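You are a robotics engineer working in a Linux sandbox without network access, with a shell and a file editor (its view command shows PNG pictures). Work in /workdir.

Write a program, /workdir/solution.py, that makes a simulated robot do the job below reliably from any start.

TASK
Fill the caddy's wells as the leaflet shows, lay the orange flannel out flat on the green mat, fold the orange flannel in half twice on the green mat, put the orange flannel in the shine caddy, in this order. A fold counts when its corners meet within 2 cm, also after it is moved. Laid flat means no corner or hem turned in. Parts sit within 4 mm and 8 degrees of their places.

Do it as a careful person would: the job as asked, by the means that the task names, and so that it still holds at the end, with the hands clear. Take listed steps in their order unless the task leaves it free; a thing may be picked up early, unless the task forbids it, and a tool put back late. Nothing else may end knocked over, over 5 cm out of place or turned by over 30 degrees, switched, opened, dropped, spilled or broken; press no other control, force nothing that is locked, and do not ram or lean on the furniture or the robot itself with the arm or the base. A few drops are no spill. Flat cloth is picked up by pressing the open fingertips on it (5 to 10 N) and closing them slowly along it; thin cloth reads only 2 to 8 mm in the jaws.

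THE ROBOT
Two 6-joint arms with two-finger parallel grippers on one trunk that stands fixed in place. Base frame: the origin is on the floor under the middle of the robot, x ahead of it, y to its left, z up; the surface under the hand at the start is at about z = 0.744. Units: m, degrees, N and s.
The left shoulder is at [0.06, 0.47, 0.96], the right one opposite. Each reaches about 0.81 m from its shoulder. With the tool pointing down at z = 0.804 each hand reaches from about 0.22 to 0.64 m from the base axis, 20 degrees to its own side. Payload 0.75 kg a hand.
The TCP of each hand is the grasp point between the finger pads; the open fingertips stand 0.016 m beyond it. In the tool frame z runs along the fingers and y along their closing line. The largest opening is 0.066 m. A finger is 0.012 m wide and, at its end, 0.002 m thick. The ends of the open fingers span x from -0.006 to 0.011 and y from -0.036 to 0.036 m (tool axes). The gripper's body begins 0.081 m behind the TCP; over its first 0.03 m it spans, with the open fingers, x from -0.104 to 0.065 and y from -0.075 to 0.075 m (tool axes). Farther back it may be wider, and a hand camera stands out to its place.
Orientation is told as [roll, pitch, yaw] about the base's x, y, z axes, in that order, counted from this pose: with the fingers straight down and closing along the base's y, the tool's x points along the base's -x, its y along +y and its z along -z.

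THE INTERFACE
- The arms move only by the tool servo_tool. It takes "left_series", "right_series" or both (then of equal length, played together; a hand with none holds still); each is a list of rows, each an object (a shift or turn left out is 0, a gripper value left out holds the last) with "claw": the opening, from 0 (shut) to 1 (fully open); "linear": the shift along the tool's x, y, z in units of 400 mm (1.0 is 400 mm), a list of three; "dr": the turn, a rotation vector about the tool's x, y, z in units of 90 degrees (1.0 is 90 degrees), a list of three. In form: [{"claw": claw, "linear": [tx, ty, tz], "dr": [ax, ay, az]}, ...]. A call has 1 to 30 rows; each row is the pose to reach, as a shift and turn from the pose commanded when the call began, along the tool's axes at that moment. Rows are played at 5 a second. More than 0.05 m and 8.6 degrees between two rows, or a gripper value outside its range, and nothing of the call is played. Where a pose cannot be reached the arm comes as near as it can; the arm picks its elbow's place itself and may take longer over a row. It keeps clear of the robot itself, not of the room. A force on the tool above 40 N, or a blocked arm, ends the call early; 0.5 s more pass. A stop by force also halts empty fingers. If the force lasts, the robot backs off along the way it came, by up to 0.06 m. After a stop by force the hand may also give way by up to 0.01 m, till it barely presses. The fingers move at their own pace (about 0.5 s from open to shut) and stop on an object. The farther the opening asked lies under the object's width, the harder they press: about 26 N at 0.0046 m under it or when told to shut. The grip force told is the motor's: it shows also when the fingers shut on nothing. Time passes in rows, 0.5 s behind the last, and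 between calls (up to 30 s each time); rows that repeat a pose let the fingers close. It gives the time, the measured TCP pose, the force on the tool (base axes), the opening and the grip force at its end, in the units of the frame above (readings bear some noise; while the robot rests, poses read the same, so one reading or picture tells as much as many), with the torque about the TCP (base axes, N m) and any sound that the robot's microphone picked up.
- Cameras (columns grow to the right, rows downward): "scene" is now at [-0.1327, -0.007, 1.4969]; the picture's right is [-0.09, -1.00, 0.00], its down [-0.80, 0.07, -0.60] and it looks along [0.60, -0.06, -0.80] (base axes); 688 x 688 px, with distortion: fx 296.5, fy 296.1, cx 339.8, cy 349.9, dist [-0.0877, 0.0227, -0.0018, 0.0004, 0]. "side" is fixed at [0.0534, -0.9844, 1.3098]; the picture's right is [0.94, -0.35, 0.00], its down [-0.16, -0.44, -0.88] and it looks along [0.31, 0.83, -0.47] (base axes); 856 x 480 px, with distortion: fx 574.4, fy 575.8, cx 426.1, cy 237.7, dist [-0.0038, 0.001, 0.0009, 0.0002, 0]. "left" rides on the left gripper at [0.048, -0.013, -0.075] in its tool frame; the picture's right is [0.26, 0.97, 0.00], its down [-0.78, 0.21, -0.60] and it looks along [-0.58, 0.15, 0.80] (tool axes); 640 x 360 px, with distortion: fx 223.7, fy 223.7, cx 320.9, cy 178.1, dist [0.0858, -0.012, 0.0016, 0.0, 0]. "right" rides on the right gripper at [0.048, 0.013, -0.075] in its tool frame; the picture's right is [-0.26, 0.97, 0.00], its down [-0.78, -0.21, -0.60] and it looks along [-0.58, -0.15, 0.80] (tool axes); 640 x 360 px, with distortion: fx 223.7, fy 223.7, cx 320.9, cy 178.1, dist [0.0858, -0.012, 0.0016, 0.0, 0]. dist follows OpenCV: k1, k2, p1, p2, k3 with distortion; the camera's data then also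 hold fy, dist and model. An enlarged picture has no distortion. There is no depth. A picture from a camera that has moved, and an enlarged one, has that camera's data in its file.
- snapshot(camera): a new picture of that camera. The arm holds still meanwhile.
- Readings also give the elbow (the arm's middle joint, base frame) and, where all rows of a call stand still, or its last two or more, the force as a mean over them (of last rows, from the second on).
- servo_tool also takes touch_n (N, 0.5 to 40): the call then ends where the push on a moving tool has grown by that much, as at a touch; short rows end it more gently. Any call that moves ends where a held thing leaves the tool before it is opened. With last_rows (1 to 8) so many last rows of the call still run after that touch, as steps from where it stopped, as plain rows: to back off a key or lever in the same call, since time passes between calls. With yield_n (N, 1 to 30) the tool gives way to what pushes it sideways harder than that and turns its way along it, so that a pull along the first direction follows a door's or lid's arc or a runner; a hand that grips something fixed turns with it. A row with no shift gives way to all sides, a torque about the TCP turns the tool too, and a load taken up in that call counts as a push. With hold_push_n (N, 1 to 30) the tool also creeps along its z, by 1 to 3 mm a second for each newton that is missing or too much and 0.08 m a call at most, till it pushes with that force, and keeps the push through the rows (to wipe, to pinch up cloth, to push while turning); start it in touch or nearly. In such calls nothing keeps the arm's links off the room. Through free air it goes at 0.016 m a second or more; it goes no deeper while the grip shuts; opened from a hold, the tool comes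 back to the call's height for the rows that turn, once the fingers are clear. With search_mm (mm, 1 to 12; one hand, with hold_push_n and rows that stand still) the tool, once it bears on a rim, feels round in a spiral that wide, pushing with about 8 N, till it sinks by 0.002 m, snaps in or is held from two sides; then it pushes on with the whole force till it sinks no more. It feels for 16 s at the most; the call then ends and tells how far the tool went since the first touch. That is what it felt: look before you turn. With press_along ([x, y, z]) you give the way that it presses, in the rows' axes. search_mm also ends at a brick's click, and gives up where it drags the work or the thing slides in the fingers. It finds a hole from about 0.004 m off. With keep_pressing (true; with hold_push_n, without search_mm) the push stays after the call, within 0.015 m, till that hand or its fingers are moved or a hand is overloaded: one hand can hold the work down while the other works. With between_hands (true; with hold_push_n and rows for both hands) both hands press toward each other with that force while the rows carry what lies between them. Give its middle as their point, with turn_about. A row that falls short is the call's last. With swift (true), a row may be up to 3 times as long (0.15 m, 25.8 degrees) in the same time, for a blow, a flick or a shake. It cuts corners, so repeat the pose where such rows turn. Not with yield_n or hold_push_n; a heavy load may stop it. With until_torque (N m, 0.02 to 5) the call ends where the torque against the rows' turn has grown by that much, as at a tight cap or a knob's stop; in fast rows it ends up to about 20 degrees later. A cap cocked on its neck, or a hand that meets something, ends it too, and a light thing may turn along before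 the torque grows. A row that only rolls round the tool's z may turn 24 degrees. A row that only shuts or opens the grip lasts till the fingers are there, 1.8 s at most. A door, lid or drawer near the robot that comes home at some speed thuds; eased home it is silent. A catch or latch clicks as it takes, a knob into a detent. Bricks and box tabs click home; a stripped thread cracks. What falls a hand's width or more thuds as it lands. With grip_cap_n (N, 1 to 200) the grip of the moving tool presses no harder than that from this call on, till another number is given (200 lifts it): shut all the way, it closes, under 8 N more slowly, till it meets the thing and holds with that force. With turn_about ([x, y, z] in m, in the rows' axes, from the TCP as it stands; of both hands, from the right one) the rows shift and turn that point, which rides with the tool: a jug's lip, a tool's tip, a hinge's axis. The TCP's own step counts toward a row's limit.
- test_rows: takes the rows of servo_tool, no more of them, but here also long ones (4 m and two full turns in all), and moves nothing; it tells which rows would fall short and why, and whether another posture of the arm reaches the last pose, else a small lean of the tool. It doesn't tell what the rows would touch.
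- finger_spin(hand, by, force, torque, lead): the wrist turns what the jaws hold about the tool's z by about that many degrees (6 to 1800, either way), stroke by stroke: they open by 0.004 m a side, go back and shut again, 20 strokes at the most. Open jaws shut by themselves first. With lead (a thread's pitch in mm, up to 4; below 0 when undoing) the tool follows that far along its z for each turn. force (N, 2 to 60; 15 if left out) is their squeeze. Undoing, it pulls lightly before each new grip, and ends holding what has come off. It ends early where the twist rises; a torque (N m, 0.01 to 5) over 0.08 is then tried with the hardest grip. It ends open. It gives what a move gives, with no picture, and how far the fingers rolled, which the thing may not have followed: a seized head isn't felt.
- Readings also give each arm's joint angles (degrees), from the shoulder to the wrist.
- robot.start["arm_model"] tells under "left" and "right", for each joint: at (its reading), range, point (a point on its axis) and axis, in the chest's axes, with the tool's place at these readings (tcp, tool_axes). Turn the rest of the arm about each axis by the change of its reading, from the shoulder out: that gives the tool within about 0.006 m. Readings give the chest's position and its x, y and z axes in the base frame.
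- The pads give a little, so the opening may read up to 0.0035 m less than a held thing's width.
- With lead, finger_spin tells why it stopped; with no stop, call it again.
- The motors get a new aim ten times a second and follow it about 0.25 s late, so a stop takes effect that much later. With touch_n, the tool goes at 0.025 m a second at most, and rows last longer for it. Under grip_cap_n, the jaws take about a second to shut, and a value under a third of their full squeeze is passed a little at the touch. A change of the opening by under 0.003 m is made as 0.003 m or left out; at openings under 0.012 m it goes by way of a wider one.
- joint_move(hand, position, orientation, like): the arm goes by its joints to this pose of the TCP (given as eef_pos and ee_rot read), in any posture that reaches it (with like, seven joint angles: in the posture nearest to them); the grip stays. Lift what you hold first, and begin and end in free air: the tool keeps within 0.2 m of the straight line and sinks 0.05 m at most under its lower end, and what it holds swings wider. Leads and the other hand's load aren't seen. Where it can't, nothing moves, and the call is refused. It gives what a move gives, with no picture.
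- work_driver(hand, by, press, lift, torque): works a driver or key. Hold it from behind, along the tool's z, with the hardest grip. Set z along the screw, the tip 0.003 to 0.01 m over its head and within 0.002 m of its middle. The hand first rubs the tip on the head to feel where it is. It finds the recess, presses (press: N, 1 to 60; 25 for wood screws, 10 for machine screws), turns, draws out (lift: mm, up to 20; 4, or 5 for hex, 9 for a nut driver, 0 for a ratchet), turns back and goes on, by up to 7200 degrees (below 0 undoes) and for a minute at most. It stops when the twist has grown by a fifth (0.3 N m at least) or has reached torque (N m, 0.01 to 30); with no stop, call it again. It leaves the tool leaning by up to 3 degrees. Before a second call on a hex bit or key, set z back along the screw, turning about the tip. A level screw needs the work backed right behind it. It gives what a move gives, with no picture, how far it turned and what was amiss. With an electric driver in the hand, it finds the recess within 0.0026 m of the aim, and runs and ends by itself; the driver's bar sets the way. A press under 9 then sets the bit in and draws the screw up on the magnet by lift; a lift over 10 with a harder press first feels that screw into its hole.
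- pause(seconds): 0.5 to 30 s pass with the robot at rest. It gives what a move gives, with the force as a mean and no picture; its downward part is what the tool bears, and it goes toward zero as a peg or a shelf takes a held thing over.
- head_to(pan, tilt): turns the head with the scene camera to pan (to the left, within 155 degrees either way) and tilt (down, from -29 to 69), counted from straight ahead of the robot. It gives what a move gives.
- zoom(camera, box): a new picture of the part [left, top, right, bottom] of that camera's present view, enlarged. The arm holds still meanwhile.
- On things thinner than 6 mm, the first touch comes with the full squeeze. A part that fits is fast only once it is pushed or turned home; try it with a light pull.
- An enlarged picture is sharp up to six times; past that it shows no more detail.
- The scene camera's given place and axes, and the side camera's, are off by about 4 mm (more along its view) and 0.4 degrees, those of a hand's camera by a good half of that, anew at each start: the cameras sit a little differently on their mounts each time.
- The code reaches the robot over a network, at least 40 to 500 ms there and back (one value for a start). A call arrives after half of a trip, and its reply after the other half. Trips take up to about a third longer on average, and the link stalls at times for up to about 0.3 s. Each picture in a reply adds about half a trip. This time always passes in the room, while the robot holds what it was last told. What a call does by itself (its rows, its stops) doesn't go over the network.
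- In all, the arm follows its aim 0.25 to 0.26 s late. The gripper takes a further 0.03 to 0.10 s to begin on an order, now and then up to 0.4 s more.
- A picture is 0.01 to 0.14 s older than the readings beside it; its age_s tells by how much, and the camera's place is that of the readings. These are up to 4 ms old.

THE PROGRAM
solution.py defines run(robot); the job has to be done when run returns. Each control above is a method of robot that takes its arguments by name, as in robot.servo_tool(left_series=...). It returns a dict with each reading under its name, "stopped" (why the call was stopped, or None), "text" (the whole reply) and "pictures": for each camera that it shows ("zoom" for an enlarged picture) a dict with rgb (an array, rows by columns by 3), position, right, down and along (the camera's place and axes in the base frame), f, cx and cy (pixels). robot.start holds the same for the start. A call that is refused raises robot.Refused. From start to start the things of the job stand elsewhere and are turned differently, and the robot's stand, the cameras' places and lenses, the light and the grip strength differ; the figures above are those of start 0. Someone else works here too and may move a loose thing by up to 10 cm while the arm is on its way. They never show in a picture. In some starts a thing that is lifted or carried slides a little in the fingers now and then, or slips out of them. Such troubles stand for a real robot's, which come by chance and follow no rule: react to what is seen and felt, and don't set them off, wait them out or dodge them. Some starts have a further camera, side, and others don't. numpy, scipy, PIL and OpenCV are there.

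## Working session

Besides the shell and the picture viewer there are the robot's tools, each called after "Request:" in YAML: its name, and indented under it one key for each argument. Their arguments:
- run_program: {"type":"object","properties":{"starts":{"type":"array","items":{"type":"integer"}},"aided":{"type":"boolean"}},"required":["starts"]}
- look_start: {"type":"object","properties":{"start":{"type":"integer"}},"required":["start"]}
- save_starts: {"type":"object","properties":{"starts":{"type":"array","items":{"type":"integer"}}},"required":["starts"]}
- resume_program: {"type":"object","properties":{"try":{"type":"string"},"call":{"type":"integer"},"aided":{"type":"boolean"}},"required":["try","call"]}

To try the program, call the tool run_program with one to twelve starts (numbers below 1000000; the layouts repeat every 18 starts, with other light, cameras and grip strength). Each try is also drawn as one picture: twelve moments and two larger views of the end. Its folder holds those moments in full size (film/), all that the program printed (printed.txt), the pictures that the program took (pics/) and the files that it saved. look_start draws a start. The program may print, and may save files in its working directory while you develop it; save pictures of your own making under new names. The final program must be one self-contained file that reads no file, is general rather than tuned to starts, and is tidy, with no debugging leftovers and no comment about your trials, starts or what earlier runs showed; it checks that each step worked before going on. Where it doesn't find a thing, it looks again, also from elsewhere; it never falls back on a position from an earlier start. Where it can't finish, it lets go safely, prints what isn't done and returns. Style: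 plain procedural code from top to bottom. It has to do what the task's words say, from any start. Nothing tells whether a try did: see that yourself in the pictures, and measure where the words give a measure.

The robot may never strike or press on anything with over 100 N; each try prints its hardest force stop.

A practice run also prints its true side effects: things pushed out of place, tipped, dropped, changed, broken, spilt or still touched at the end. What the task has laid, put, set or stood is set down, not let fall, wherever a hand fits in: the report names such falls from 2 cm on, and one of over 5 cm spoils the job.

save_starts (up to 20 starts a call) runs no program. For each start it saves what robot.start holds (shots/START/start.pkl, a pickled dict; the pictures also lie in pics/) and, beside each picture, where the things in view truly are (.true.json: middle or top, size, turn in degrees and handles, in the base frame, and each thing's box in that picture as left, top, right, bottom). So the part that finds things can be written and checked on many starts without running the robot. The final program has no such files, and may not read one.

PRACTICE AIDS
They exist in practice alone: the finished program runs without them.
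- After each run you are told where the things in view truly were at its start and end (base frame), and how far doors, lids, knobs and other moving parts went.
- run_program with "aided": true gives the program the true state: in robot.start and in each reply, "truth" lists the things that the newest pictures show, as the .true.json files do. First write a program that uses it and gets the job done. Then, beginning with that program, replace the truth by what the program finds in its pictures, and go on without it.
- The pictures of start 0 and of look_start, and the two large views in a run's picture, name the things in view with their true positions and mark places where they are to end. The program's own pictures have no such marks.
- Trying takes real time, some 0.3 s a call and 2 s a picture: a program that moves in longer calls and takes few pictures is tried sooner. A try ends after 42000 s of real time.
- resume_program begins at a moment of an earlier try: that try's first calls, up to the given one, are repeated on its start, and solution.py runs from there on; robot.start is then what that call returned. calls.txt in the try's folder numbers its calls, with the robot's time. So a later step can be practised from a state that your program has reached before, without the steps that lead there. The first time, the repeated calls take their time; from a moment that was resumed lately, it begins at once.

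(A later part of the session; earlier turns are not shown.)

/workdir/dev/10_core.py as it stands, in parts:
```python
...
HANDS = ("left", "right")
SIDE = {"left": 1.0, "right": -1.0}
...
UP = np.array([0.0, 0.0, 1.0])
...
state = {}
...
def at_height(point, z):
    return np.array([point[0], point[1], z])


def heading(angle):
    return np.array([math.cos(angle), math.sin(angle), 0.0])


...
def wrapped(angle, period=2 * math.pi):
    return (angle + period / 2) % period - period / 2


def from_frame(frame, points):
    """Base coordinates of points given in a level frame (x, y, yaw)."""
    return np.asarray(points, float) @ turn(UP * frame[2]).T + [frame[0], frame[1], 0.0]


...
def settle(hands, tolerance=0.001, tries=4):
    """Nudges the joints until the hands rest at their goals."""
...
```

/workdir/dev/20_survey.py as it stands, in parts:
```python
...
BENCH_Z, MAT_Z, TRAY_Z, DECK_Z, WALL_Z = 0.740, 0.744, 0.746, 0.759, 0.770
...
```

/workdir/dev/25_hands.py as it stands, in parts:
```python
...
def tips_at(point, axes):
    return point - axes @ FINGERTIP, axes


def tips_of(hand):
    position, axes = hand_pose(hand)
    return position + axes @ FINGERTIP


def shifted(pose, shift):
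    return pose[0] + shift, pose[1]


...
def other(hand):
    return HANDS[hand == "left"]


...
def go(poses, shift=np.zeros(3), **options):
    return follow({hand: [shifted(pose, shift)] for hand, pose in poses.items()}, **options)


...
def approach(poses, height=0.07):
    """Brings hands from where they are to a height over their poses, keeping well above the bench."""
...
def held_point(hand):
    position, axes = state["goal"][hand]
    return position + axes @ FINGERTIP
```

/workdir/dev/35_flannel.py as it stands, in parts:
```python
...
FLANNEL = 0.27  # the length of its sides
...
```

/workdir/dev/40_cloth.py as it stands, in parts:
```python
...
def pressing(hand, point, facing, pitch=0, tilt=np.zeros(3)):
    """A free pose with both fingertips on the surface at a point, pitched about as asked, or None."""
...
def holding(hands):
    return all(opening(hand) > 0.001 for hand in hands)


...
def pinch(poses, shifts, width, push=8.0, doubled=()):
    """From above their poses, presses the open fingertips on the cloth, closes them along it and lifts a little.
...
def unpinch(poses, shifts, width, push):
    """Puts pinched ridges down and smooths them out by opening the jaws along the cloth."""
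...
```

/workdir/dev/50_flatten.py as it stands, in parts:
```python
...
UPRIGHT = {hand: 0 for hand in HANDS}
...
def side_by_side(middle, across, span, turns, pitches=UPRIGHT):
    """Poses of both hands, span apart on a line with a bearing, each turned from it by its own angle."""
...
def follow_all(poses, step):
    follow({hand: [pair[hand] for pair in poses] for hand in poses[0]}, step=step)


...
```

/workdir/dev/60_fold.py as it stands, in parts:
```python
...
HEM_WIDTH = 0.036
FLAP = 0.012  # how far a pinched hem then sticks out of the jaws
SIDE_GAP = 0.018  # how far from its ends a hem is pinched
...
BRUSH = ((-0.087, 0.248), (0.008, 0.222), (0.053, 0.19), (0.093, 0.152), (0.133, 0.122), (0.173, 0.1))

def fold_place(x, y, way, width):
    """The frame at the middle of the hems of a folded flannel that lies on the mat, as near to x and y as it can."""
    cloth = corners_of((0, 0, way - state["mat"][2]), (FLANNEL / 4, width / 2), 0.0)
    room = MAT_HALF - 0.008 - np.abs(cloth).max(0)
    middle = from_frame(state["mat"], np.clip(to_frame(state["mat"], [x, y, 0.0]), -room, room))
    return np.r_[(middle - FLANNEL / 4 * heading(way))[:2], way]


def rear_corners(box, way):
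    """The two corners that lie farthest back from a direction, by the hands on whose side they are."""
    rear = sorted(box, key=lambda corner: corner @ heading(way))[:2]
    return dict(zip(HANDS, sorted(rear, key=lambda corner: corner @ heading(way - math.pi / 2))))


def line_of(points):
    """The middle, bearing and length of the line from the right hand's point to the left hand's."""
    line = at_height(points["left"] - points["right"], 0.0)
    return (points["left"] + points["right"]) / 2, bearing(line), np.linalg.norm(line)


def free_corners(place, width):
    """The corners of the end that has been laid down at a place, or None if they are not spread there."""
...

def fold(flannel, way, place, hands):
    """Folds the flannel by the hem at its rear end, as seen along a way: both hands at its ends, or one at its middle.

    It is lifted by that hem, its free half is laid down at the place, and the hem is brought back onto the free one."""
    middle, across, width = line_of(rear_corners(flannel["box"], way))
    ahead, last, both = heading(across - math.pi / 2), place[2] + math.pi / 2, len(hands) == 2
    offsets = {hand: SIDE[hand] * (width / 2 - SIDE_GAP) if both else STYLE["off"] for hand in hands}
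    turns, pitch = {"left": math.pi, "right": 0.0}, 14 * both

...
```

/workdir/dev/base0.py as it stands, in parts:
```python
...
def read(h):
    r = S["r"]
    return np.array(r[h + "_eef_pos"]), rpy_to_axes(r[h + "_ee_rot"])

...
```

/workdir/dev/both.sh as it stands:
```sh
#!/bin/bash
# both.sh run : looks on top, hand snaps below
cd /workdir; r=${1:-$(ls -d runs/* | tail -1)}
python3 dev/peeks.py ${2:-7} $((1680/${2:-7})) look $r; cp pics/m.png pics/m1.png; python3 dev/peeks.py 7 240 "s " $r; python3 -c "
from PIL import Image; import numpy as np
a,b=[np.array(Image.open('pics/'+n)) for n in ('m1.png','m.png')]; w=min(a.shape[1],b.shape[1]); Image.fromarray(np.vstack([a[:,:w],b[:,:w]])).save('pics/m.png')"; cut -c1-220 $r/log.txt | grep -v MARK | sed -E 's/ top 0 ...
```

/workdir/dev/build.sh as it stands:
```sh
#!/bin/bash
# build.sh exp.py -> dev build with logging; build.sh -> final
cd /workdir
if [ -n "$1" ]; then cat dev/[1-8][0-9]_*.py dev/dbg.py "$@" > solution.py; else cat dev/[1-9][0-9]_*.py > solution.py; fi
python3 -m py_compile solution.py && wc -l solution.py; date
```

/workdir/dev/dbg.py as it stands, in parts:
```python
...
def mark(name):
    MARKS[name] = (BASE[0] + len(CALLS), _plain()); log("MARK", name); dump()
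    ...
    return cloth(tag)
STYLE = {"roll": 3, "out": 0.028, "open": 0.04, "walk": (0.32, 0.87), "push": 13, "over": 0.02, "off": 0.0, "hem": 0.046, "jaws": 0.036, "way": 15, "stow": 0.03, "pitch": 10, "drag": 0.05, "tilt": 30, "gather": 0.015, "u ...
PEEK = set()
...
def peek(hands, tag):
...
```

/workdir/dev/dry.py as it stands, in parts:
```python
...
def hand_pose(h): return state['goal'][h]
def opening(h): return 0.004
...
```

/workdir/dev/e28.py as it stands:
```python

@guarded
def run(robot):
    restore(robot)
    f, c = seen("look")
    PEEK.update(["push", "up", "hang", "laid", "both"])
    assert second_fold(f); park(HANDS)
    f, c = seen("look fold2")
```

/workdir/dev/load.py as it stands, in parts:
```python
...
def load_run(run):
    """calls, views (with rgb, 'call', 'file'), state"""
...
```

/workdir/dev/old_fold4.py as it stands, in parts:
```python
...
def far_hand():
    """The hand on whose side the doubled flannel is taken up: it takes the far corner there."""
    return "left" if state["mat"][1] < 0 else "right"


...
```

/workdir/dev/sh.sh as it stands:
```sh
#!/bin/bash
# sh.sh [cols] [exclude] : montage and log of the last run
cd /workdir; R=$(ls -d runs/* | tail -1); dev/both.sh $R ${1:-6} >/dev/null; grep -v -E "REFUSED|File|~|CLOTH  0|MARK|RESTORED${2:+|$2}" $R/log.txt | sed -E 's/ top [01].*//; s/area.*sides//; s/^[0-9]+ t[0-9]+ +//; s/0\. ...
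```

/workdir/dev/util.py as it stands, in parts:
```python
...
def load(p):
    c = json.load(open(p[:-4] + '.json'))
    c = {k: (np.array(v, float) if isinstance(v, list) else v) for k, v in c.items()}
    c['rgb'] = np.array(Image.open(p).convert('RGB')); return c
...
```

View /workdir/pics/m.png

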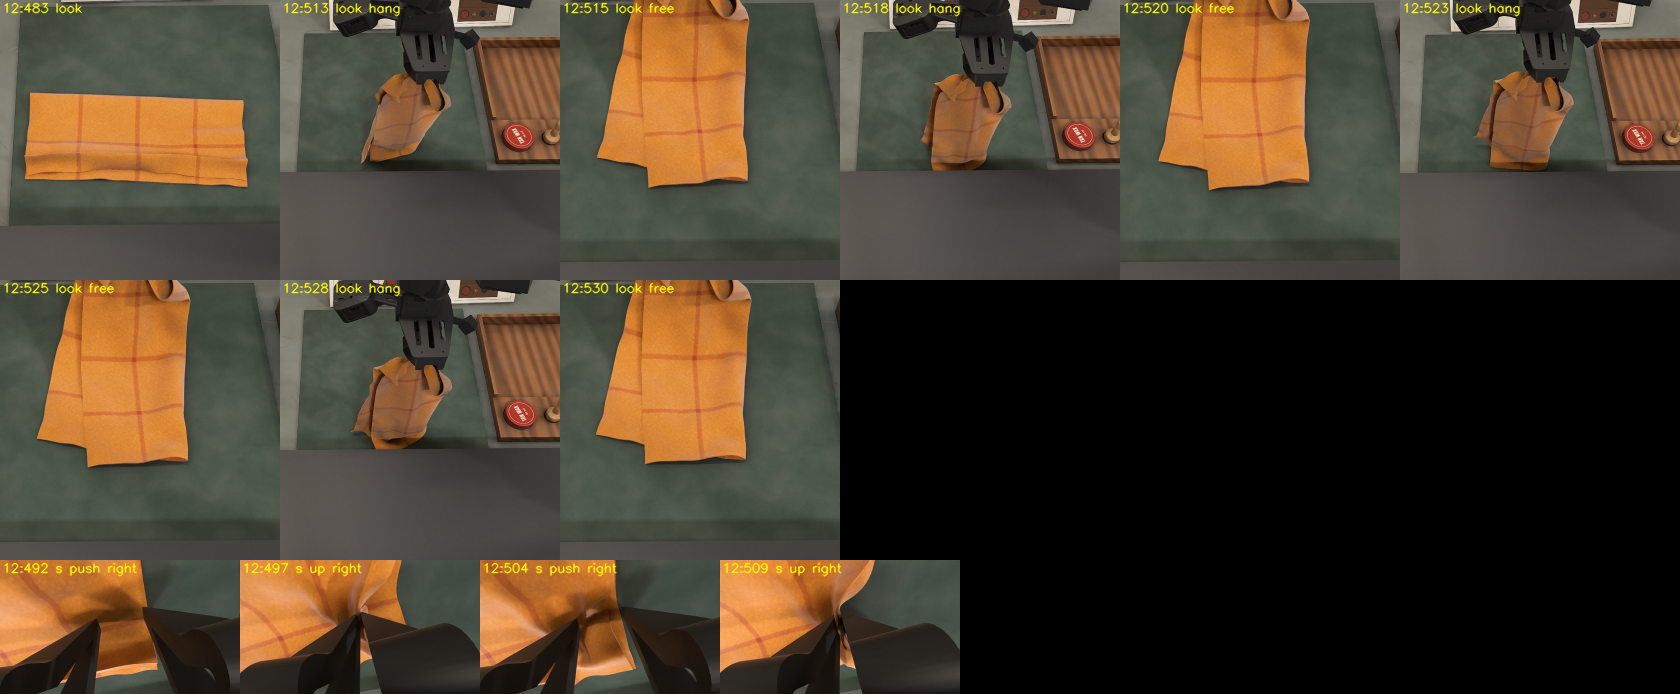

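```bash
cd /workdir; cat dev/old_fold.py | head -120
```

```text
# ---------------------------------------------------------------- folding

def on_mat(x, y, low, high):
    """The point nearest to x and y from which cloth, stretching from low to high along the mat's axes, lies on it."""
    local = np.clip(to_frame(state["mat"], [x, y, MAT_Z])[:2], 0.012 - MAT_HALF - np.array(low),
                    MAT_HALF - 0.012 - np.array(high))
    return from_frame(state["mat"], np.r_[local, MAT_Z])


def far_hand():
    """The hand that takes the far end of the second fold."""
    return "left" if state["mat"][1] > -0.01 else "right"


def first_fold(flannel):
    """Lifts the flat flannel by both ends of its middle line and lays it down doubled, the fold toward the robot."""
    box = flannel["box"]
    ends = {"left": (box[0] + box[1]) / 2, "right": (box[2] + box[3]) / 2}
    across = level(ends["left"] - ends["right"])
    spots = {hand: ends[hand] - 0.028 * SIDE[hand] * across for hand in HANDS}
    poses = {hand: pressing(hand, spots[hand], bearing(SIDE[hand] * across)) for hand in HANDS}
    approach(poses)
    pinch(poses)
    half = np.linalg.norm(spots["left"] - spots["right"]) / 2
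    ahead, across = heading(state["mat"][2]), heading(state["mat"][2] + math.pi / 2)
    end = on_mat(0.31, 0.03 * SIDE[far_hand()], (0, -FLANNEL / 2), (FLANNEL / 2, FLANNEL / 2))
    go(goals(HANDS), 0.12 * UP, step=0.02)
    lay_down(lambda hand, short, height: carrying(hand, end + (short + 0.015) * ahead + SIDE[hand] * half * across
                                                  + height * UP, bearing(SIDE[hand] * across)), HANDS, 0.125)
    let_go({hand: -ahead for hand in HANDS})


def second_fold(flannel):
    """Raises a ridge of both layers across the doubled flannel, lifts it by both ends and lays it down sideways."""
    box, far = flannel["box"], far_hand()
    near = other(far)
    closed, hems = surface_at((box[1] + box[2]) / 2), surface_at((box[0] + box[3]) / 2)
    ahead, span = unit(hems - closed), np.linalg.norm(hems - closed)
    for number, reach in enumerate(STYLE["walk"]):
        poses = {far: pressing(far, closed + reach * span * ahead, bearing(ahead))}
        if number == 0:
            approach(poses)
        else:
            go({far: shifted(last, 0.006 * UP)}, step=0.012)
            slide_jaws(in_place([far]), PINCH_WIDTH)
            go({far: shifted(last, 0.025 * UP)})
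        pinch(poses, STYLE["push"], height=0.035 if number + 1 < len(STYLE["walk"]) else 0.015)
        last = poses[far]
    way = SIDE[near] * np.cross(UP, ahead)
    clamp = {near: carrying(near, closed + 0.02 * ahead + 0.005 * UP, bearing(ahead), 32, -way)}
    set_jaws({near: 0.04})
    approach({near: shifted(clamp[near], -0.04 * ahead)}, 0.05)
    go(clamp, 0.015 * UP - 0.01 * ahead, step=0.015)
    settle([near], 0.0015, 2)
    go(clamp, step=0.008)
    peek([near], "push")
    slide_jaws(in_place([near]), 0.0)
    set_jaws({near: 0.0})
    peek([near], "up")
    gap = STYLE["walk"][-1] * span - 0.02
    ahead, way = heading(state["mat"][2]), SIDE[near] * heading(state["mat"][2] + math.pi / 2)
    end = on_mat(closed[0], 0.01 * SIDE[far], (0, -0.14 * (near == "left")), (span, 0.14 * (near == "right")))

    def pose_at(hand, short, height):
        return carrying(hand, end + (0.02 + gap * (hand == far)) * ahead - (short + 0.015) * way + height * UP,
                        bearing(ahead), 32 * (hand == near), way * (1 if hand == far else -1))

    follow({hand: [shifted(state["goal"][hand], (0.13 if hand == far else 0.14) * UP)] for hand in HANDS}, step=0.02)
    lay_down(pose_at, HANDS, 0.125)
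    let_go({hand: way for hand in HANDS})
    go(goals([near]), -0.05 * ahead + 0.05 * way + 0.03 * UP)
    park([near])


def stow(flannel):
    """Pinches all layers of the folded flannel, carries it level and sets it down in the caddy's tray."""
    box = flannel["box"]
    ends = {"left": (box[0] + box[1]) / 2, "right": (box[2] + box[3]) / 2}
    closed, hems = ends[other(far_hand())], ends[far_hand()]
    spot = closed + STYLE["stow"] * unit(hems - closed)
    facing = bearing(ends["left"] - ends["right"])
    poses = {"right": pressing("right", spot, facing)}
    approach(poses)
    pinch(poses, 8.0)
    offset = turn(UP * (state["caddy"][2] + math.pi / 2 - facing)) @ (spot - box.mean(0))
    target = tips_at(from_frame(state["caddy"], [0.04, 0.0, TRAY_Z]) + offset, tool_axes(state["caddy"][2] + math.pi / 2))
    follow({"right": [shifted(poses["right"], 0.13 * UP), shifted(target, 0.13 * UP)]}, step=0.02)
    peek(["right"], "hang")
    unpinch({"right": target})
    go(goals(["right"]), 0.1 * UP)
```

```bash
cd /workdir && cat dev/load.py && python3 - <<'E'
exec(open('dev/load.py').read())
for r in ('043','045','047','048','049','050','051','052'):
    calls,views,st=load_run('runs/%s_start12'%r); state.update(st); print(r)
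    for i,(n,a,rep) in enumerate(calls):
        if a.get('hold_push_n'):
            state['readings']=rep; out=[]
            for h in HANDS:
                if h+'_series' in a:
                    p,R=hand_pose(h); y=R[:,1]; k=np.argmax(np.abs(y[:2])); y=y*np.sign(y[k])
                    tq=np.array(rep[h+'_ft_torque'])@np.cross(y,UP)
                    out.append('%s +%s finger higher by %.1f deg w %.4f Fz %.0f tq %.2f z %.4f'%(h,'xy'[k],np.degrees(y[2]),opening(h),rep[h+'_wrist_force'][2],tq,tips_of(h)[2]))
            print('  ',a['hold_push_n'],' | '.join(out))
E
```

```text
import glob, pickle, json, os, sys
for _f in sorted(glob.glob('/workdir/dev/[1-8][0-9]_*.py')): exec(compile(open(_f).read(), _f, 'exec'))
from PIL import Image
np.set_printoptions(precision=4, suppress=True, linewidth=220)
def saveim(p, a): Image.fromarray(np.clip(a, 0, 255).astype(np.uint8)).save(p)
def load_run(run):
    """calls, views (with rgb, 'call', 'file'), state"""
    calls, views, st = pickle.load(open(run + '/log.pkl', 'rb'))
    fs = [f for f in sorted(glob.glob(run + '/pics/*.png'), key=lambda f: int(os.path.basename(f).split('_')[0])) if not os.path.basename(f).startswith('000')]
    out = []; fs = fs[len(fs) - len(views):]
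    for (k, v), f in zip(views, fs):
        v = dict(v); v['rgb'] = np.array(Image.open(f).convert('RGB')); v['call'] = k; v['file'] = f; v.pop('colours', None); out.append(v)
    assert len(fs) == len(views), (len(fs), len(views))
    return calls, out, st
def truth_of(start):
    return {t['name']: t for t in json.load(open(f'/workdir/shots/{start % 18}/pics/000_scene.true.json'))['things']}
def num(run): return int(run.rstrip('/').split('start')[-1])
def tool_view(v):
    return placed(v, v['mount'][0], v['mount'][1])
def replay_aims(calls):
    """commanded pose per hand after each call (valid while no stops)"""
    aim={}; out=[]
    for name,args,rep in calls:
        if name=='joint_move':
            aim[args['hand']]=(np.array(args['position']),Rotation.from_euler('xyz',args['orientation'],degrees=True).as_matrix()@FINGERS_DOWN)
        if name=='servo_tool':
            for h in HANDS:
                if h+'_series' in args and h in aim:
                    r=args[h+'_series'][-1]; p,R=aim[h]
                    aim[h]=(p+R@np.array(r.get('linear',[0,0,0]))*.4, R@turn(np.array(r.get('dr',[0,0,0]))*math.pi/2))
                    if rep['stopped'] or 'hold_push_n' in args: aim.pop(h)
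        out.append(dict(aim))
    return out
def rep_pose(rep,h):
    return np.array(rep[h+'_eef_pos']),Rotation.from_euler('xyz',rep[h+'_ee_rot'],degrees=True).as_matrix()@FINGERS_DOWN
def jac(h,q):
    p,R=pose_of(h,q); J=np.zeros((6,6))
    for i in range(6):
        p2,R2=pose_of(h,q+np.eye(6)[i]*1e-5); J[:3,i]=(p2-p)/1e-5; J[3:,i]=turn_between(R,R2)/1e-5
    return J
043
   8.0 left +x finger higher by 0.7 deg w 0.0364 Fz 14 tq -0.27 z 0.7479 | right +x finger higher by 0.3 deg w 0.0362 Fz 7 tq -0.10 z 0.7496
   8.0 left +x finger higher by 0.3 deg w 0.0022 Fz 9 tq -0.01 z 0.7479 | right +x finger higher by 0.4 deg w 0.0020 Fz 10 tq 0.02 z 0.7493
   5.0 left +x finger higher by 1.2 deg w 0.0439 Fz 10 tq -0.29 z 0.7493 | right +x finger higher by 1.7 deg w 0.0433 Fz 9 tq -0.25 z 0.7503
   11.0 left +y finger higher by -0.8 deg w 0.0360 Fz 13 tq 0.19 z 0.7488 | right +y finger higher by 0.9 deg w 0.0360 Fz 12 tq -0.33 z 0.7520
   11.0 left +y finger higher by -0.5 deg w 0.0031 Fz 14 tq -0.11 z 0.7488 | right +y finger higher by 3.1 deg w 0.0032 Fz 11 tq -0.14 z 0.7521
045
   8.0 left +x finger higher by 0.4 deg w 0.0362 Fz 11 tq -0.17 z 0.7479 | right +x finger higher by 0.3 deg w 0.0364 Fz 10 tq -0.29 z 0.7494
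   8.0 left +x finger higher by 0.1 deg w 0.0027 Fz 10 tq -0.05 z 0.7478 | right +x finger higher by 0.3 deg w 0.0027 Fz 10 tq 0.04 z 0.7492
   5.0 left +x finger higher by 1.3 deg w 0.0439 Fz 9 tq -0.23 z 0.7494 | right +x finger higher by 0.9 deg w 0.0433 Fz 9 tq -0.23 z 0.7501
   11.0 left +y finger higher by -0.5 deg w 0.0359 Fz 14 tq 0.39 z 0.7487 | right +y finger higher by 0.7 deg w 0.0360 Fz 11 tq -0.35 z 0.7514
   11.0 left +y finger higher by -0.3 deg w 0.0060 Fz 13 tq -0.15 z 0.7487 | right +y finger higher by 2.6 deg w 0.0024 Fz 10 tq -0.09 z 0.7513
   14.0 right +y finger higher by 1.7 deg w 0.0359 Fz 13 tq -0.15 z 0.7520
   14.0 right +y finger higher by 3.8 deg w 0.0029 Fz 13 tq -0.08 z 0.7515
047
   1.5 left +x finger higher by 0.3 deg w 0.0026 Fz 7 tq -0.06 z 0.7500 | right +x finger higher by 0.1 deg w 0.0026 Fz 7 tq -0.13 z 0.7501
   1.5 left +x finger higher by -0.1 deg w 0.0298 Fz 6 tq 0.12 z 0.7498 | right +x finger higher by 0.0 deg w 0.0298 Fz 5 tq 0.08 z 0.7501
048
   8.0 left +x finger higher by 0.1 deg w 0.0026 Fz 14 tq -0.08 z 0.7494 | right +x finger higher by 0.3 deg w 0.0026 Fz 14 tq 0.02 z 0.7498
   8.0 left +x finger higher by 1.4 deg w 0.0342 Fz 10 tq 0.15 z 0.7487 | right +x finger higher by 1.2 deg w 0.0337 Fz 9 tq -0.16 z 0.7503
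049
   8.0 left +x finger higher by 4.1 deg w 0.0026 Fz 12 tq -0.07 z 0.7490 | right +x finger higher by 4.6 deg w 0.0027 Fz 15 tq -0.05 z 0.7497
   8.0 left +x finger higher by 5.3 deg w 0.0330 Fz 11 tq -0.22 z 0.7505 | right +x finger higher by 5.9 deg w 0.0335 Fz 11 tq -0.18 z 0.7519
050
   11.0 left +y finger higher by -0.5 deg w 0.0359 Fz 14 tq 0.42 z 0.7490 | right +y finger higher by 0.7 deg w 0.0343 Fz 12 tq -0.28 z 0.7523
   11.0 left +y finger higher by -0.4 deg w 0.0026 Fz 13 tq -0.02 z 0.7489 | right +y finger higher by 2.9 deg w 0.0041 Fz 11 tq -0.14 z 0.7521
   14.0 left +y finger higher by -1.0 deg w 0.0355 Fz 16 tq 0.35 z 0.7484
   14.0 left +y finger higher by -1.0 deg w 0.0311 Fz 14 tq 0.12 z 0.7482
051
   11.0 left +y finger higher by -0.9 deg w 0.0359 Fz 12 tq 0.36 z 0.7490 | right +y finger higher by 1.1 deg w 0.0343 Fz 10 tq -0.31 z 0.7522
   11.0 left +y finger higher by -1.0 deg w 0.0032 Fz 14 tq -0.11 z 0.7489 | right +y finger higher by 3.5 deg w 0.0043 Fz 11 tq -0.10 z 0.7522
   14.0 right +y finger higher by 1.3 deg w 0.0360 Fz 13 tq -0.19 z 0.7524
   14.0 right +y finger higher by 3.4 deg w 0.0024 Fz 12 tq -0.11 z 0.7520
052
   13.0 right +y finger higher by 0.3 deg w 0.0347 Fz 19 tq -0.49 z 0.7485
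   13.0 right +y finger higher by 0.1 deg w 0.0034 Fz 16 tq 0.00 z 0.7488
   16.0 right +y finger higher by 0.5 deg w 0.0352 Fz 20 tq 0.21 z 0.7478
   16.0 right +y finger higher by 0.2 deg w 0.0031 Fz 18 tq 0.02 z 0.7478
```

```bash
cd /workdir && python3 - <<'E'
s=open('dev/60_fold.py').read()
i=s.index('def fold(flannel')
s=s[:i]+'''def hem_hold(point, across, grip):
    """Poses of the hands that hold a hem, with its middle at a point."""
    return side_by_side(point, across, grip["span"], grip["turns"], grip["pitches"])


def hem_press(point, across, grip, tilt=np.zeros(3)):
    return {hand: pressing(hand, point + SIDE[hand] * grip["span"] / 2 * heading(across), across + grip["turns"][hand],
                           grip["pitches"][hand], tilt) for hand in HANDS}


def pinch_hem(hands, middle, across, grip, jaws, push, doubled=()):
    """Raises a ridge along a hem: the inner fingers stand still, and the outer ones gather the hem toward them."""
    ahead = heading(across - math.pi / 2)
    poses = {hand: hem_press(middle + (STYLE["inset"] + jaws / 2) * ahead, across, grip)[hand] for hand in hands}
    approach({hand: shifted(poses[hand], 0.015 * SIDE[hand] * heading(across)) for hand in hands})
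    return pinch(poses, {hand: (jaws / 2 + 0.002) * ahead for hand in hands}, jaws, push, doubled)


def fold_over(middle, across, place, grip):
    """Lifts the flannel by the hem in the hands, lays its free half at a place and brings the hem back onto the free one."""
    last, start = place[2] + math.pi / 2, from_frame(place, [-0.06, 0.0, MAT_Z + 0.27])
    lifted = middle + 0.11 * heading(across - math.pi / 2)
    follow_all([hem_hold(at_height(lifted, MAT_Z + 0.17), across, grip)]
               + [hem_hold(at_height(lifted + share * (start - lifted), start[2]), across + share * wrapped(last - across), grip)
                  for share in np.linspace(0, 1, 5)], 0.025)
    for lower in (0.0, 0.007, -0.005, 0.014):
        path = [hem_hold(from_frame(place, [reach, 0.0, MAT_Z + height - (lower + grip["lower"]) * (reach < 0.1)]), last, grip) for reach, height in BRUSH]
        follow_all([hem_hold(start, last, grip), path[0]], 0.025)
        peek(HANDS, "hang")
        follow_all(path[1:], 0.06)
        corners = free_corners(place, grip["span"] + 2 * SIDE_GAP)
        if corners is not None or not holding(HANDS):
            break
        go(hem_hold(from_frame(place, [0.09, 0.0, start[2]]), last, grip))
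    if corners is None or not holding(HANDS):
        return False
    mark("free")
    middle, across, _ = line_of(corners)
    ahead = heading(across - math.pi / 2)
    follow_all([hem_hold(at_height(middle + (FLAP + reach) * ahead, MAT_Z + height), across, grip)
                for reach, height in ((0.1, 0.07), (0.05, 0.038), (0.02, 0.026), (0.0, 0.021))], 0.014)
    poses = hem_press(middle + FLAP * ahead, across, grip, STYLE["roll"] * ahead)
    go(poses, 0.02 * UP, step=0.008)
    settle(HANDS, 0.001, 2)
    peek(HANDS, "laid")
    unpinch(poses, {hand: -STYLE["out"] * ahead for hand in HANDS}, STYLE["open"], 8.0)
    return True


def first_fold(flannel):
    """The hands face each other over the near hem."""
    place = fold_place(0.40, -0.05 * SIDE[far_hand()], state["mat"][2], FLANNEL)
    middle, across, width = line_of(rear_corners(flannel["box"], place[2]))
    grip = {"span": width - 2 * SIDE_GAP, "turns": {"left": math.pi, "right": 0.0}, "pitches": {hand: 14 for hand in HANDS}, "lower": 0.0}
    return pinch_hem(HANDS, middle, across, grip, HEM_WIDTH, 8.0) and fold_over(middle, across, place, grip)


def second_fold(flannel):
    """Both hands face along the short hem. The near one takes both layers first and then leans back to make room."""
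    far, near = far_hand(), other(far_hand())
    place = fold_place(0.38, 0.0, state["mat"][2] - SIDE[far] * math.radians(STYLE["way"]), FLANNEL / 2)
    middle, across, width = line_of(rear_corners(flannel["box"], -SIDE[far] * math.pi / 2))
    grip = {"span": width - 2 * SIDE_GAP, "turns": {hand: math.pi * (far == "right") for hand in HANDS}, "pitches": UPRIGHT, "lower": STYLE["lower"]}
    if not pinch_hem([near], middle, across, grip, STYLE["jaws"], STYLE["push"], [near]):
        return False
    grip["pitches"] = {far: 0, near: 34}
    go({near: tips_at(held_point(near) - 0.008 * UP, hem_press(middle, across, grip)[near][1])})
    mark("near")
    return pinch_hem([far], middle, across, grip, STYLE["jaws"], 8.0) and fold_over(middle, across, place, grip)
'''
s=s.replace('def fold_place','''def far_hand():
    """The hand on whose side the doubled flannel is taken up: it takes the far corner there."""
    return "left" if state["mat"][1] < 0 else "right"


def fold_place''')
open('dev/60_fold.py','w').write(s)
s=open('dev/dbg.py').read()
s=s.replace('"jaws": 0.036','"jaws": 0.05, "inset": 0.007, "lower": 0.005').replace('"push": 13','"push": 11')
open('dev/dbg.py','w').write(s)
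E
dev/build.sh dev/_state.py dev/e28.py
```

```text
2013 solution.py
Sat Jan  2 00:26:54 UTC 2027
```

Request:
resume_program:
  try: "049_start12"
  call: 424
  aided: true

```text
start 12: the program ran to its end; ended at 789 s after 38 calls; force stops 0; side effects: flannel is still touched; picture: runs/053_start12/film.png
truly, at the start (base frame, m): wax tin middle [0.24, 0.217, 0.753], turned 143.0 degrees; dauber middle [0.265, 0.424, 0.779], turned 169.0 degrees; cream jar middle [0.317, 0.267, 0.764], turned -90.0 degrees; edge dye bottle middle [0.333, 0.174, 0.777], turned -100.0 degrees; orange flannel middle [0.496, 0.279, 0.756], its own corners [[0.525, 0.268, 0.741], [0.498, 0.177, 0.741], [0.547, 0.194, 0.744], [0.43, 0.31, 0.741]], 29% lying open; green mat top [0.395, -0.085, 0.744], turned -90.0 degrees; caddy top [0.425, -0.41, 0.746], turned -90.0 degrees; steel shank middle [0.33, 0.523, 0.76], turned 0.0 degrees; heel dowel middle [0.423, 0.525, 0.769], turned 0.0 degrees; heel dowel middle [0.468, 0.525, 0.769], turned 0.0 degrees; cork filler middle [0.397, 0.586, 0.76], turned 0.0 degrees; rubber top piece middle [0.294, 0.585, 0.762], turned 0.0 degrees
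truly, at the end (base frame, m): wax tin middle [0.28, -0.327, 0.759], turned 19.0 degrees; dauber middle [0.28, -0.39, 0.785], turned 131.0 degrees; cream jar middle [0.279, -0.447, 0.77], turned 111.0 degrees; edge dye bottle middle [0.279, -0.505, 0.783], turned 118.0 degrees; orange flannel middle [0.333, -0.058, 0.75], its own corners [[0.28, 0.027, 0.746], [0.282, 0.04, 0.745], [0.27, -0.185, 0.749], [0.269, -0.177, 0.747]], 40% lying open; green mat top [0.395, -0.085, 0.744], turned -90.0 degrees; caddy top [0.424, -0.41, 0.746], turned -90.0 degrees; leaflet middle [0.684, -0.172, 0.873], turned -89.0 degrees; shine caddy middle [0.384, -0.41, 0.756], turned -90.0 degrees
Traceback (most recent call last):
  File "solution.py", line 1957, in run
    f(robot)
    ~^^^^^^^
  File "solution.py", line 2012, in run
    assert second_fold(f); park(HANDS)
           ~~~~~~~~~~~^^^
AssertionError
```

```bash
cd /workdir && dev/sh.sh 6
```

```text
CLOTH look [279. 130. 279. 129.] gaps [1. 3. 1. 0.] .47 [[.289, .074, .747], [.284, .078, .745], [.27, -.196, .747], [.278, -.196, .749]]
PAIRS [ 7. 8. 270. 271. 274. 274.]
push right [.3042 .0511 .75 ] miss [3.3 4.9 3.1] lean 0 Fz 13.7 w .05 1.0
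shut right [.3036 .0365 .7498] miss [ 2.4 -1.3 2.9] lean 0 Fz 12.8 w .0043 8.8
up right [.2979 .018 .7609] miss [-1.5 -.9 -3.1] lean 0 Fz -4.8 w .0039 8.5
push left [.3963 .0475 .747 ] miss [ 1.5 -1.8 0. ] lean 0 Fz 12.3 w .0503 1.9
shut left [.4018 .0298 .7469] miss [ 7.1 -19.7 -.1] lean 0 Fz 9.6 w .0 25.2
up left [.393 .0222 .7629] miss [-.4 -.3 -1.1] lean 0 Fz 1.7 w .0 25.0
push left [.3977 .0464 .7471] miss [ 2.8 -2.8 .2] lean 0 Fz 15.1 w .0502 1.6
shut left [.4035 .0311 .7468] miss [ 8.8 -18.3 -.3] lean 0 Fz 12.4 w .0 24.1
up left [.3925 .0233 .7597] miss [-.9 .7 -4.3] lean 0 Fz .6 w .0 24.5
Traceback (most recent call last):
AssertionError
```

View /workdir/pics/m.png

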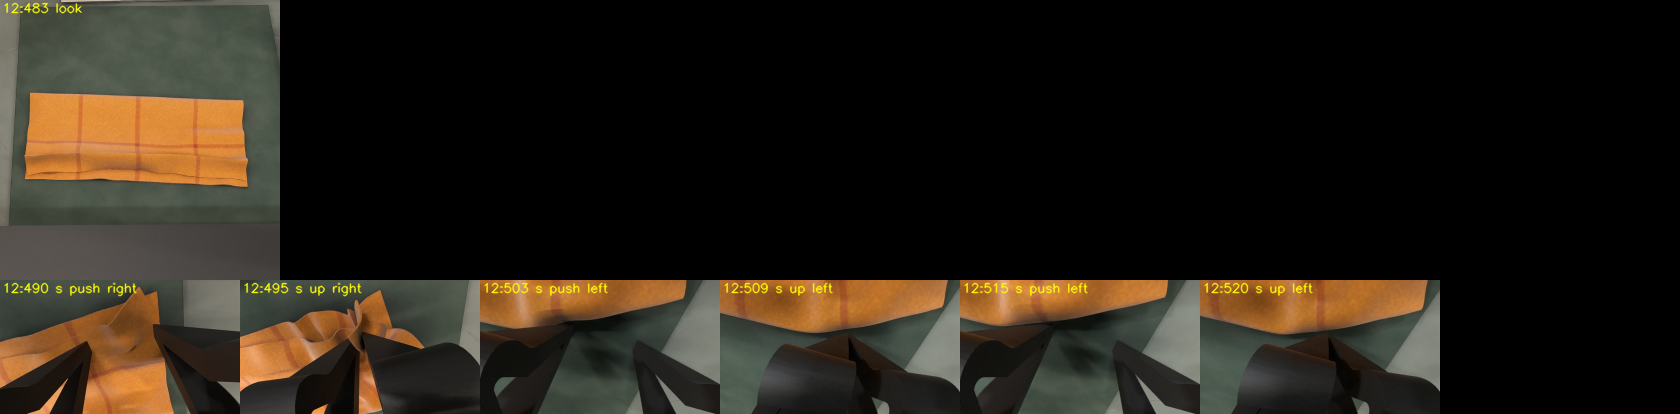

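```bash
cd /workdir; python3 - <<'E'
s=open('dev/60_fold.py').read()
i=s.index('    grip = {"span": width - 2 * SIDE_GAP, "turns": {hand: math.pi * (far')
s=s[:i]+'''    grip = {"span": width - 2 * SIDE_GAP, "turns": {hand: math.pi * (far == "right") for hand in HANDS},
            "pitches": {far: 0, near: 34}, "lower": STYLE["lower"]}
    return pinch_hem(HANDS, middle, across, grip, STYLE["jaws"], STYLE["push"], [near]) and fold_over(middle, across, place, grip)
'''
s=s.replace("hem_press(middle + (STYLE[\"inset\"] + jaws / 2) * ahead, across, grip)[hand]","hem_press(middle + (STYLE[\"inset\"] + jaws / 2) * ahead, across, grip, STYLE[\"pre\"] * (hand in doubled) * ahead)[hand]")
open('dev/60_fold.py','w').write(s)
s=open('dev/dbg.py').read()
s=s.replace('"inset": 0.007','"inset": 0.01, "pre": 1.5')
open('dev/dbg.py','w').write(s)
E
dev/build.sh dev/_state.py dev/e28.py
```

```text
2009 solution.py
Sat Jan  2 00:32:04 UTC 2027
```

Request:
resume_program:
  try: "049_start12"
  call: 424
  aided: true

```text
start 12: the program ran to its end; ended at 817 s after 53 calls; force stops 0; side effects: none; picture: runs/054_start12/film.png
truly, at the start (base frame, m): wax tin middle [0.24, 0.217, 0.753], turned 143.0 degrees; dauber middle [0.265, 0.424, 0.779], turned 169.0 degrees; cream jar middle [0.317, 0.267, 0.764], turned -90.0 degrees; edge dye bottle middle [0.333, 0.174, 0.777], turned -100.0 degrees; orange flannel middle [0.496, 0.279, 0.756], its own corners [[0.525, 0.268, 0.741], [0.498, 0.177, 0.741], [0.547, 0.194, 0.744], [0.43, 0.31, 0.741]], 29% lying open; green mat top [0.395, -0.085, 0.744], turned -90.0 degrees; caddy top [0.425, -0.41, 0.746], turned -90.0 degrees; steel shank middle [0.33, 0.523, 0.76], turned 0.0 degrees; heel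 dowel middle [0.423, 0.525, 0.769], turned 0.0 degrees; heel dowel middle [0.468, 0.525, 0.769], turned 0.0 degrees; cork filler middle [0.397, 0.586, 0.76], turned 0.0 degrees; rubber top piece middle [0.294, 0.585, 0.762], turned 0.0 degrees
truly, at the end (base frame, m): wax tin middle [0.28, -0.327, 0.759], turned 19.0 degrees; dauber middle [0.28, -0.39, 0.785], turned 131.0 degrees; cream jar middle [0.279, -0.447, 0.77], turned 111.0 degrees; edge dye bottle middle [0.279, -0.505, 0.783], turned 118.0 degrees; orange flannel middle [0.357, 0.002, 0.752], its own corners [[0.282, -0.032, 0.748], [0.328, -0.042, 0.748], [0.265, -0.018, 0.745], [0.367, -0.005, 0.745]], 23% lying open; green mat top [0.395, -0.085, 0.744], turned -90.0 degrees; caddy top [0.424, -0.41, 0.746], turned -90.0 degrees; rubber top piece middle [0.294, 0.585, 0.762], turned 0.0 degrees; dark heel lift middle [0.294, 0.673, 0.761], turned 0.0 degrees; cork filler middle [0.397, 0.586, 0.76], turned 0.0 degrees; dark heel lift middle [0.394, 0.673, 0.761], turned 0.0 degrees; steel shank middle [0.33, 0.523, 0.76], turned 0.0 degrees; parts board middle [0.395, 0.665, 0.756], turned -90.0 degrees; heel dowel middle [0.423, 0.525, 0.769], turned 0.0 degrees; leather sole middle [0.395, 0.773, 0.768], turned 0.0 degrees; heel dowel middle [0.468, 0.525, 0.769], turned 0.0 degrees
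```

```bash
cd /workdir && dev/sh.sh 6
```

```text
CLOTH look [279. 130. 279. 129.] gaps [1. 3. 1. 0.] .47 [[.289, .074, .747], [.284, .078, .745], [.27, -.196, .747], [.278, -.196, .749]]
PAIRS [ 7. 8. 270. 271. 274. 274.]
push left [.3954 .0431 .749 ] miss [ 1.6 -4.3 2. ] lean 0 Fz 12.7 w .05 1.1
push right [.3059 .0498 .7522] miss [5. 6.6 .6] lean 34 Fz 9.9 w .05 .1
shut left [.403 .023 .7491] miss [ 9.1 -24.3 2.1] lean 0 Fz 14.1 w .0073 18.8
shut right [.3103 .0366 .7523] miss [ 9.1 -7.3 .7] lean 34 Fz 11.7 w .0037 33.1
up left [.3912 .0208 .7599] miss [-1.1 .1 -4.1] lean 0 Fz -.5 w .0032 6.0
up right [.3041 .0137 .7673] miss [ 4.6 -2.1 -1.2] lean 34 Fz -5.3 w .0036 32.8
CLOTH hang .08 [[.202, -.025, .975], [.212, -.016, .952], [.205, -.033, .756], [.267, -.044, .778]]
FREE [ .0198 .0594 -.0007 -.0528] gap .002 [.063 .062 .066] true [ .1592 -.0677 .1588 -.0585 -.0008 -.0529 .1133 -.0074]
CLOTH hang .08 [[.2, -.023, .966], [.212, -.015, .942], [.204, -.029, .746], [.266, -.037, .768]]
FREE [ .025 .0638 .0054 -.0485] gap .001 [.063 .062 .067] true [ .1604 -.0684 .1603 -.0602 .0047 -.0504 .0871 -.0019]
CLOTH hang .08 [[.201, -.024, .98], [.212, -.016, .956], [.202, -.032, .76], [.277, -.012, .783]]
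FREE [ .0223 .0582 .0048 -.0556] gap .001 [.063 .062 .067] true [ .1604 -.0684 .1601 -.0592 .0041 -.0558 .0864 -.0072]
CLOTH hang .08 [[.201, -.025, .96], [.211, -.016, .937], [.202, -.033, .741], [.277, -.021, .765]]
FREE [ .017 .0606 -.0028 -.0536] gap .002 [.063 .062 .067] true [ .1592 -.0677 .1569 -.059 -.0035 -.0546 .0786 -.0051]
laid left [.3531 .0573 .7636] miss [ .1 .7 -.4] lean 3 Fz -4.1 w .0031 4.9
laid right [ .3161 -.0272 .7677] miss [0. 0. 0.] lean 29 Fz -5.8 w .0036 33.0
CLOTH laid .23 [[.298, -.044, .76], [.323, -.047, .747], [.265, -.011, .745], [.366, -.01, .745]]
CLOTH down .23 [[.301, -.038, .758], [.321, -.044, .747], [.265, -.011, .745], [.366, -.01, .745]]
opened left [.3404 .0594 .7504] miss [-12.6 2. -12.8] lean 3 Fz 11.0 w .0394 .1
opened right [ .3043 -.0002 .7542] miss [-12.7 26.4 -14.3] lean 29 Fz 9.7 w .0399 .9
CLOTH opened .23 [[.295, -.03, .746], [.325, -.035, .746], [.266, -.007, .746], [.368, -.003, .745]]
CLOTH look fold2 [127. 140. 120. 151.] gaps [ 9. 6. 1. 11.] .23 [[.282, -.032, .748], [.328, -.042, .748], [.265, -.018, .745], [.367, -.005, .745]]
PAIRS [ 22. 47. 54. 67. 89. 103.]
```

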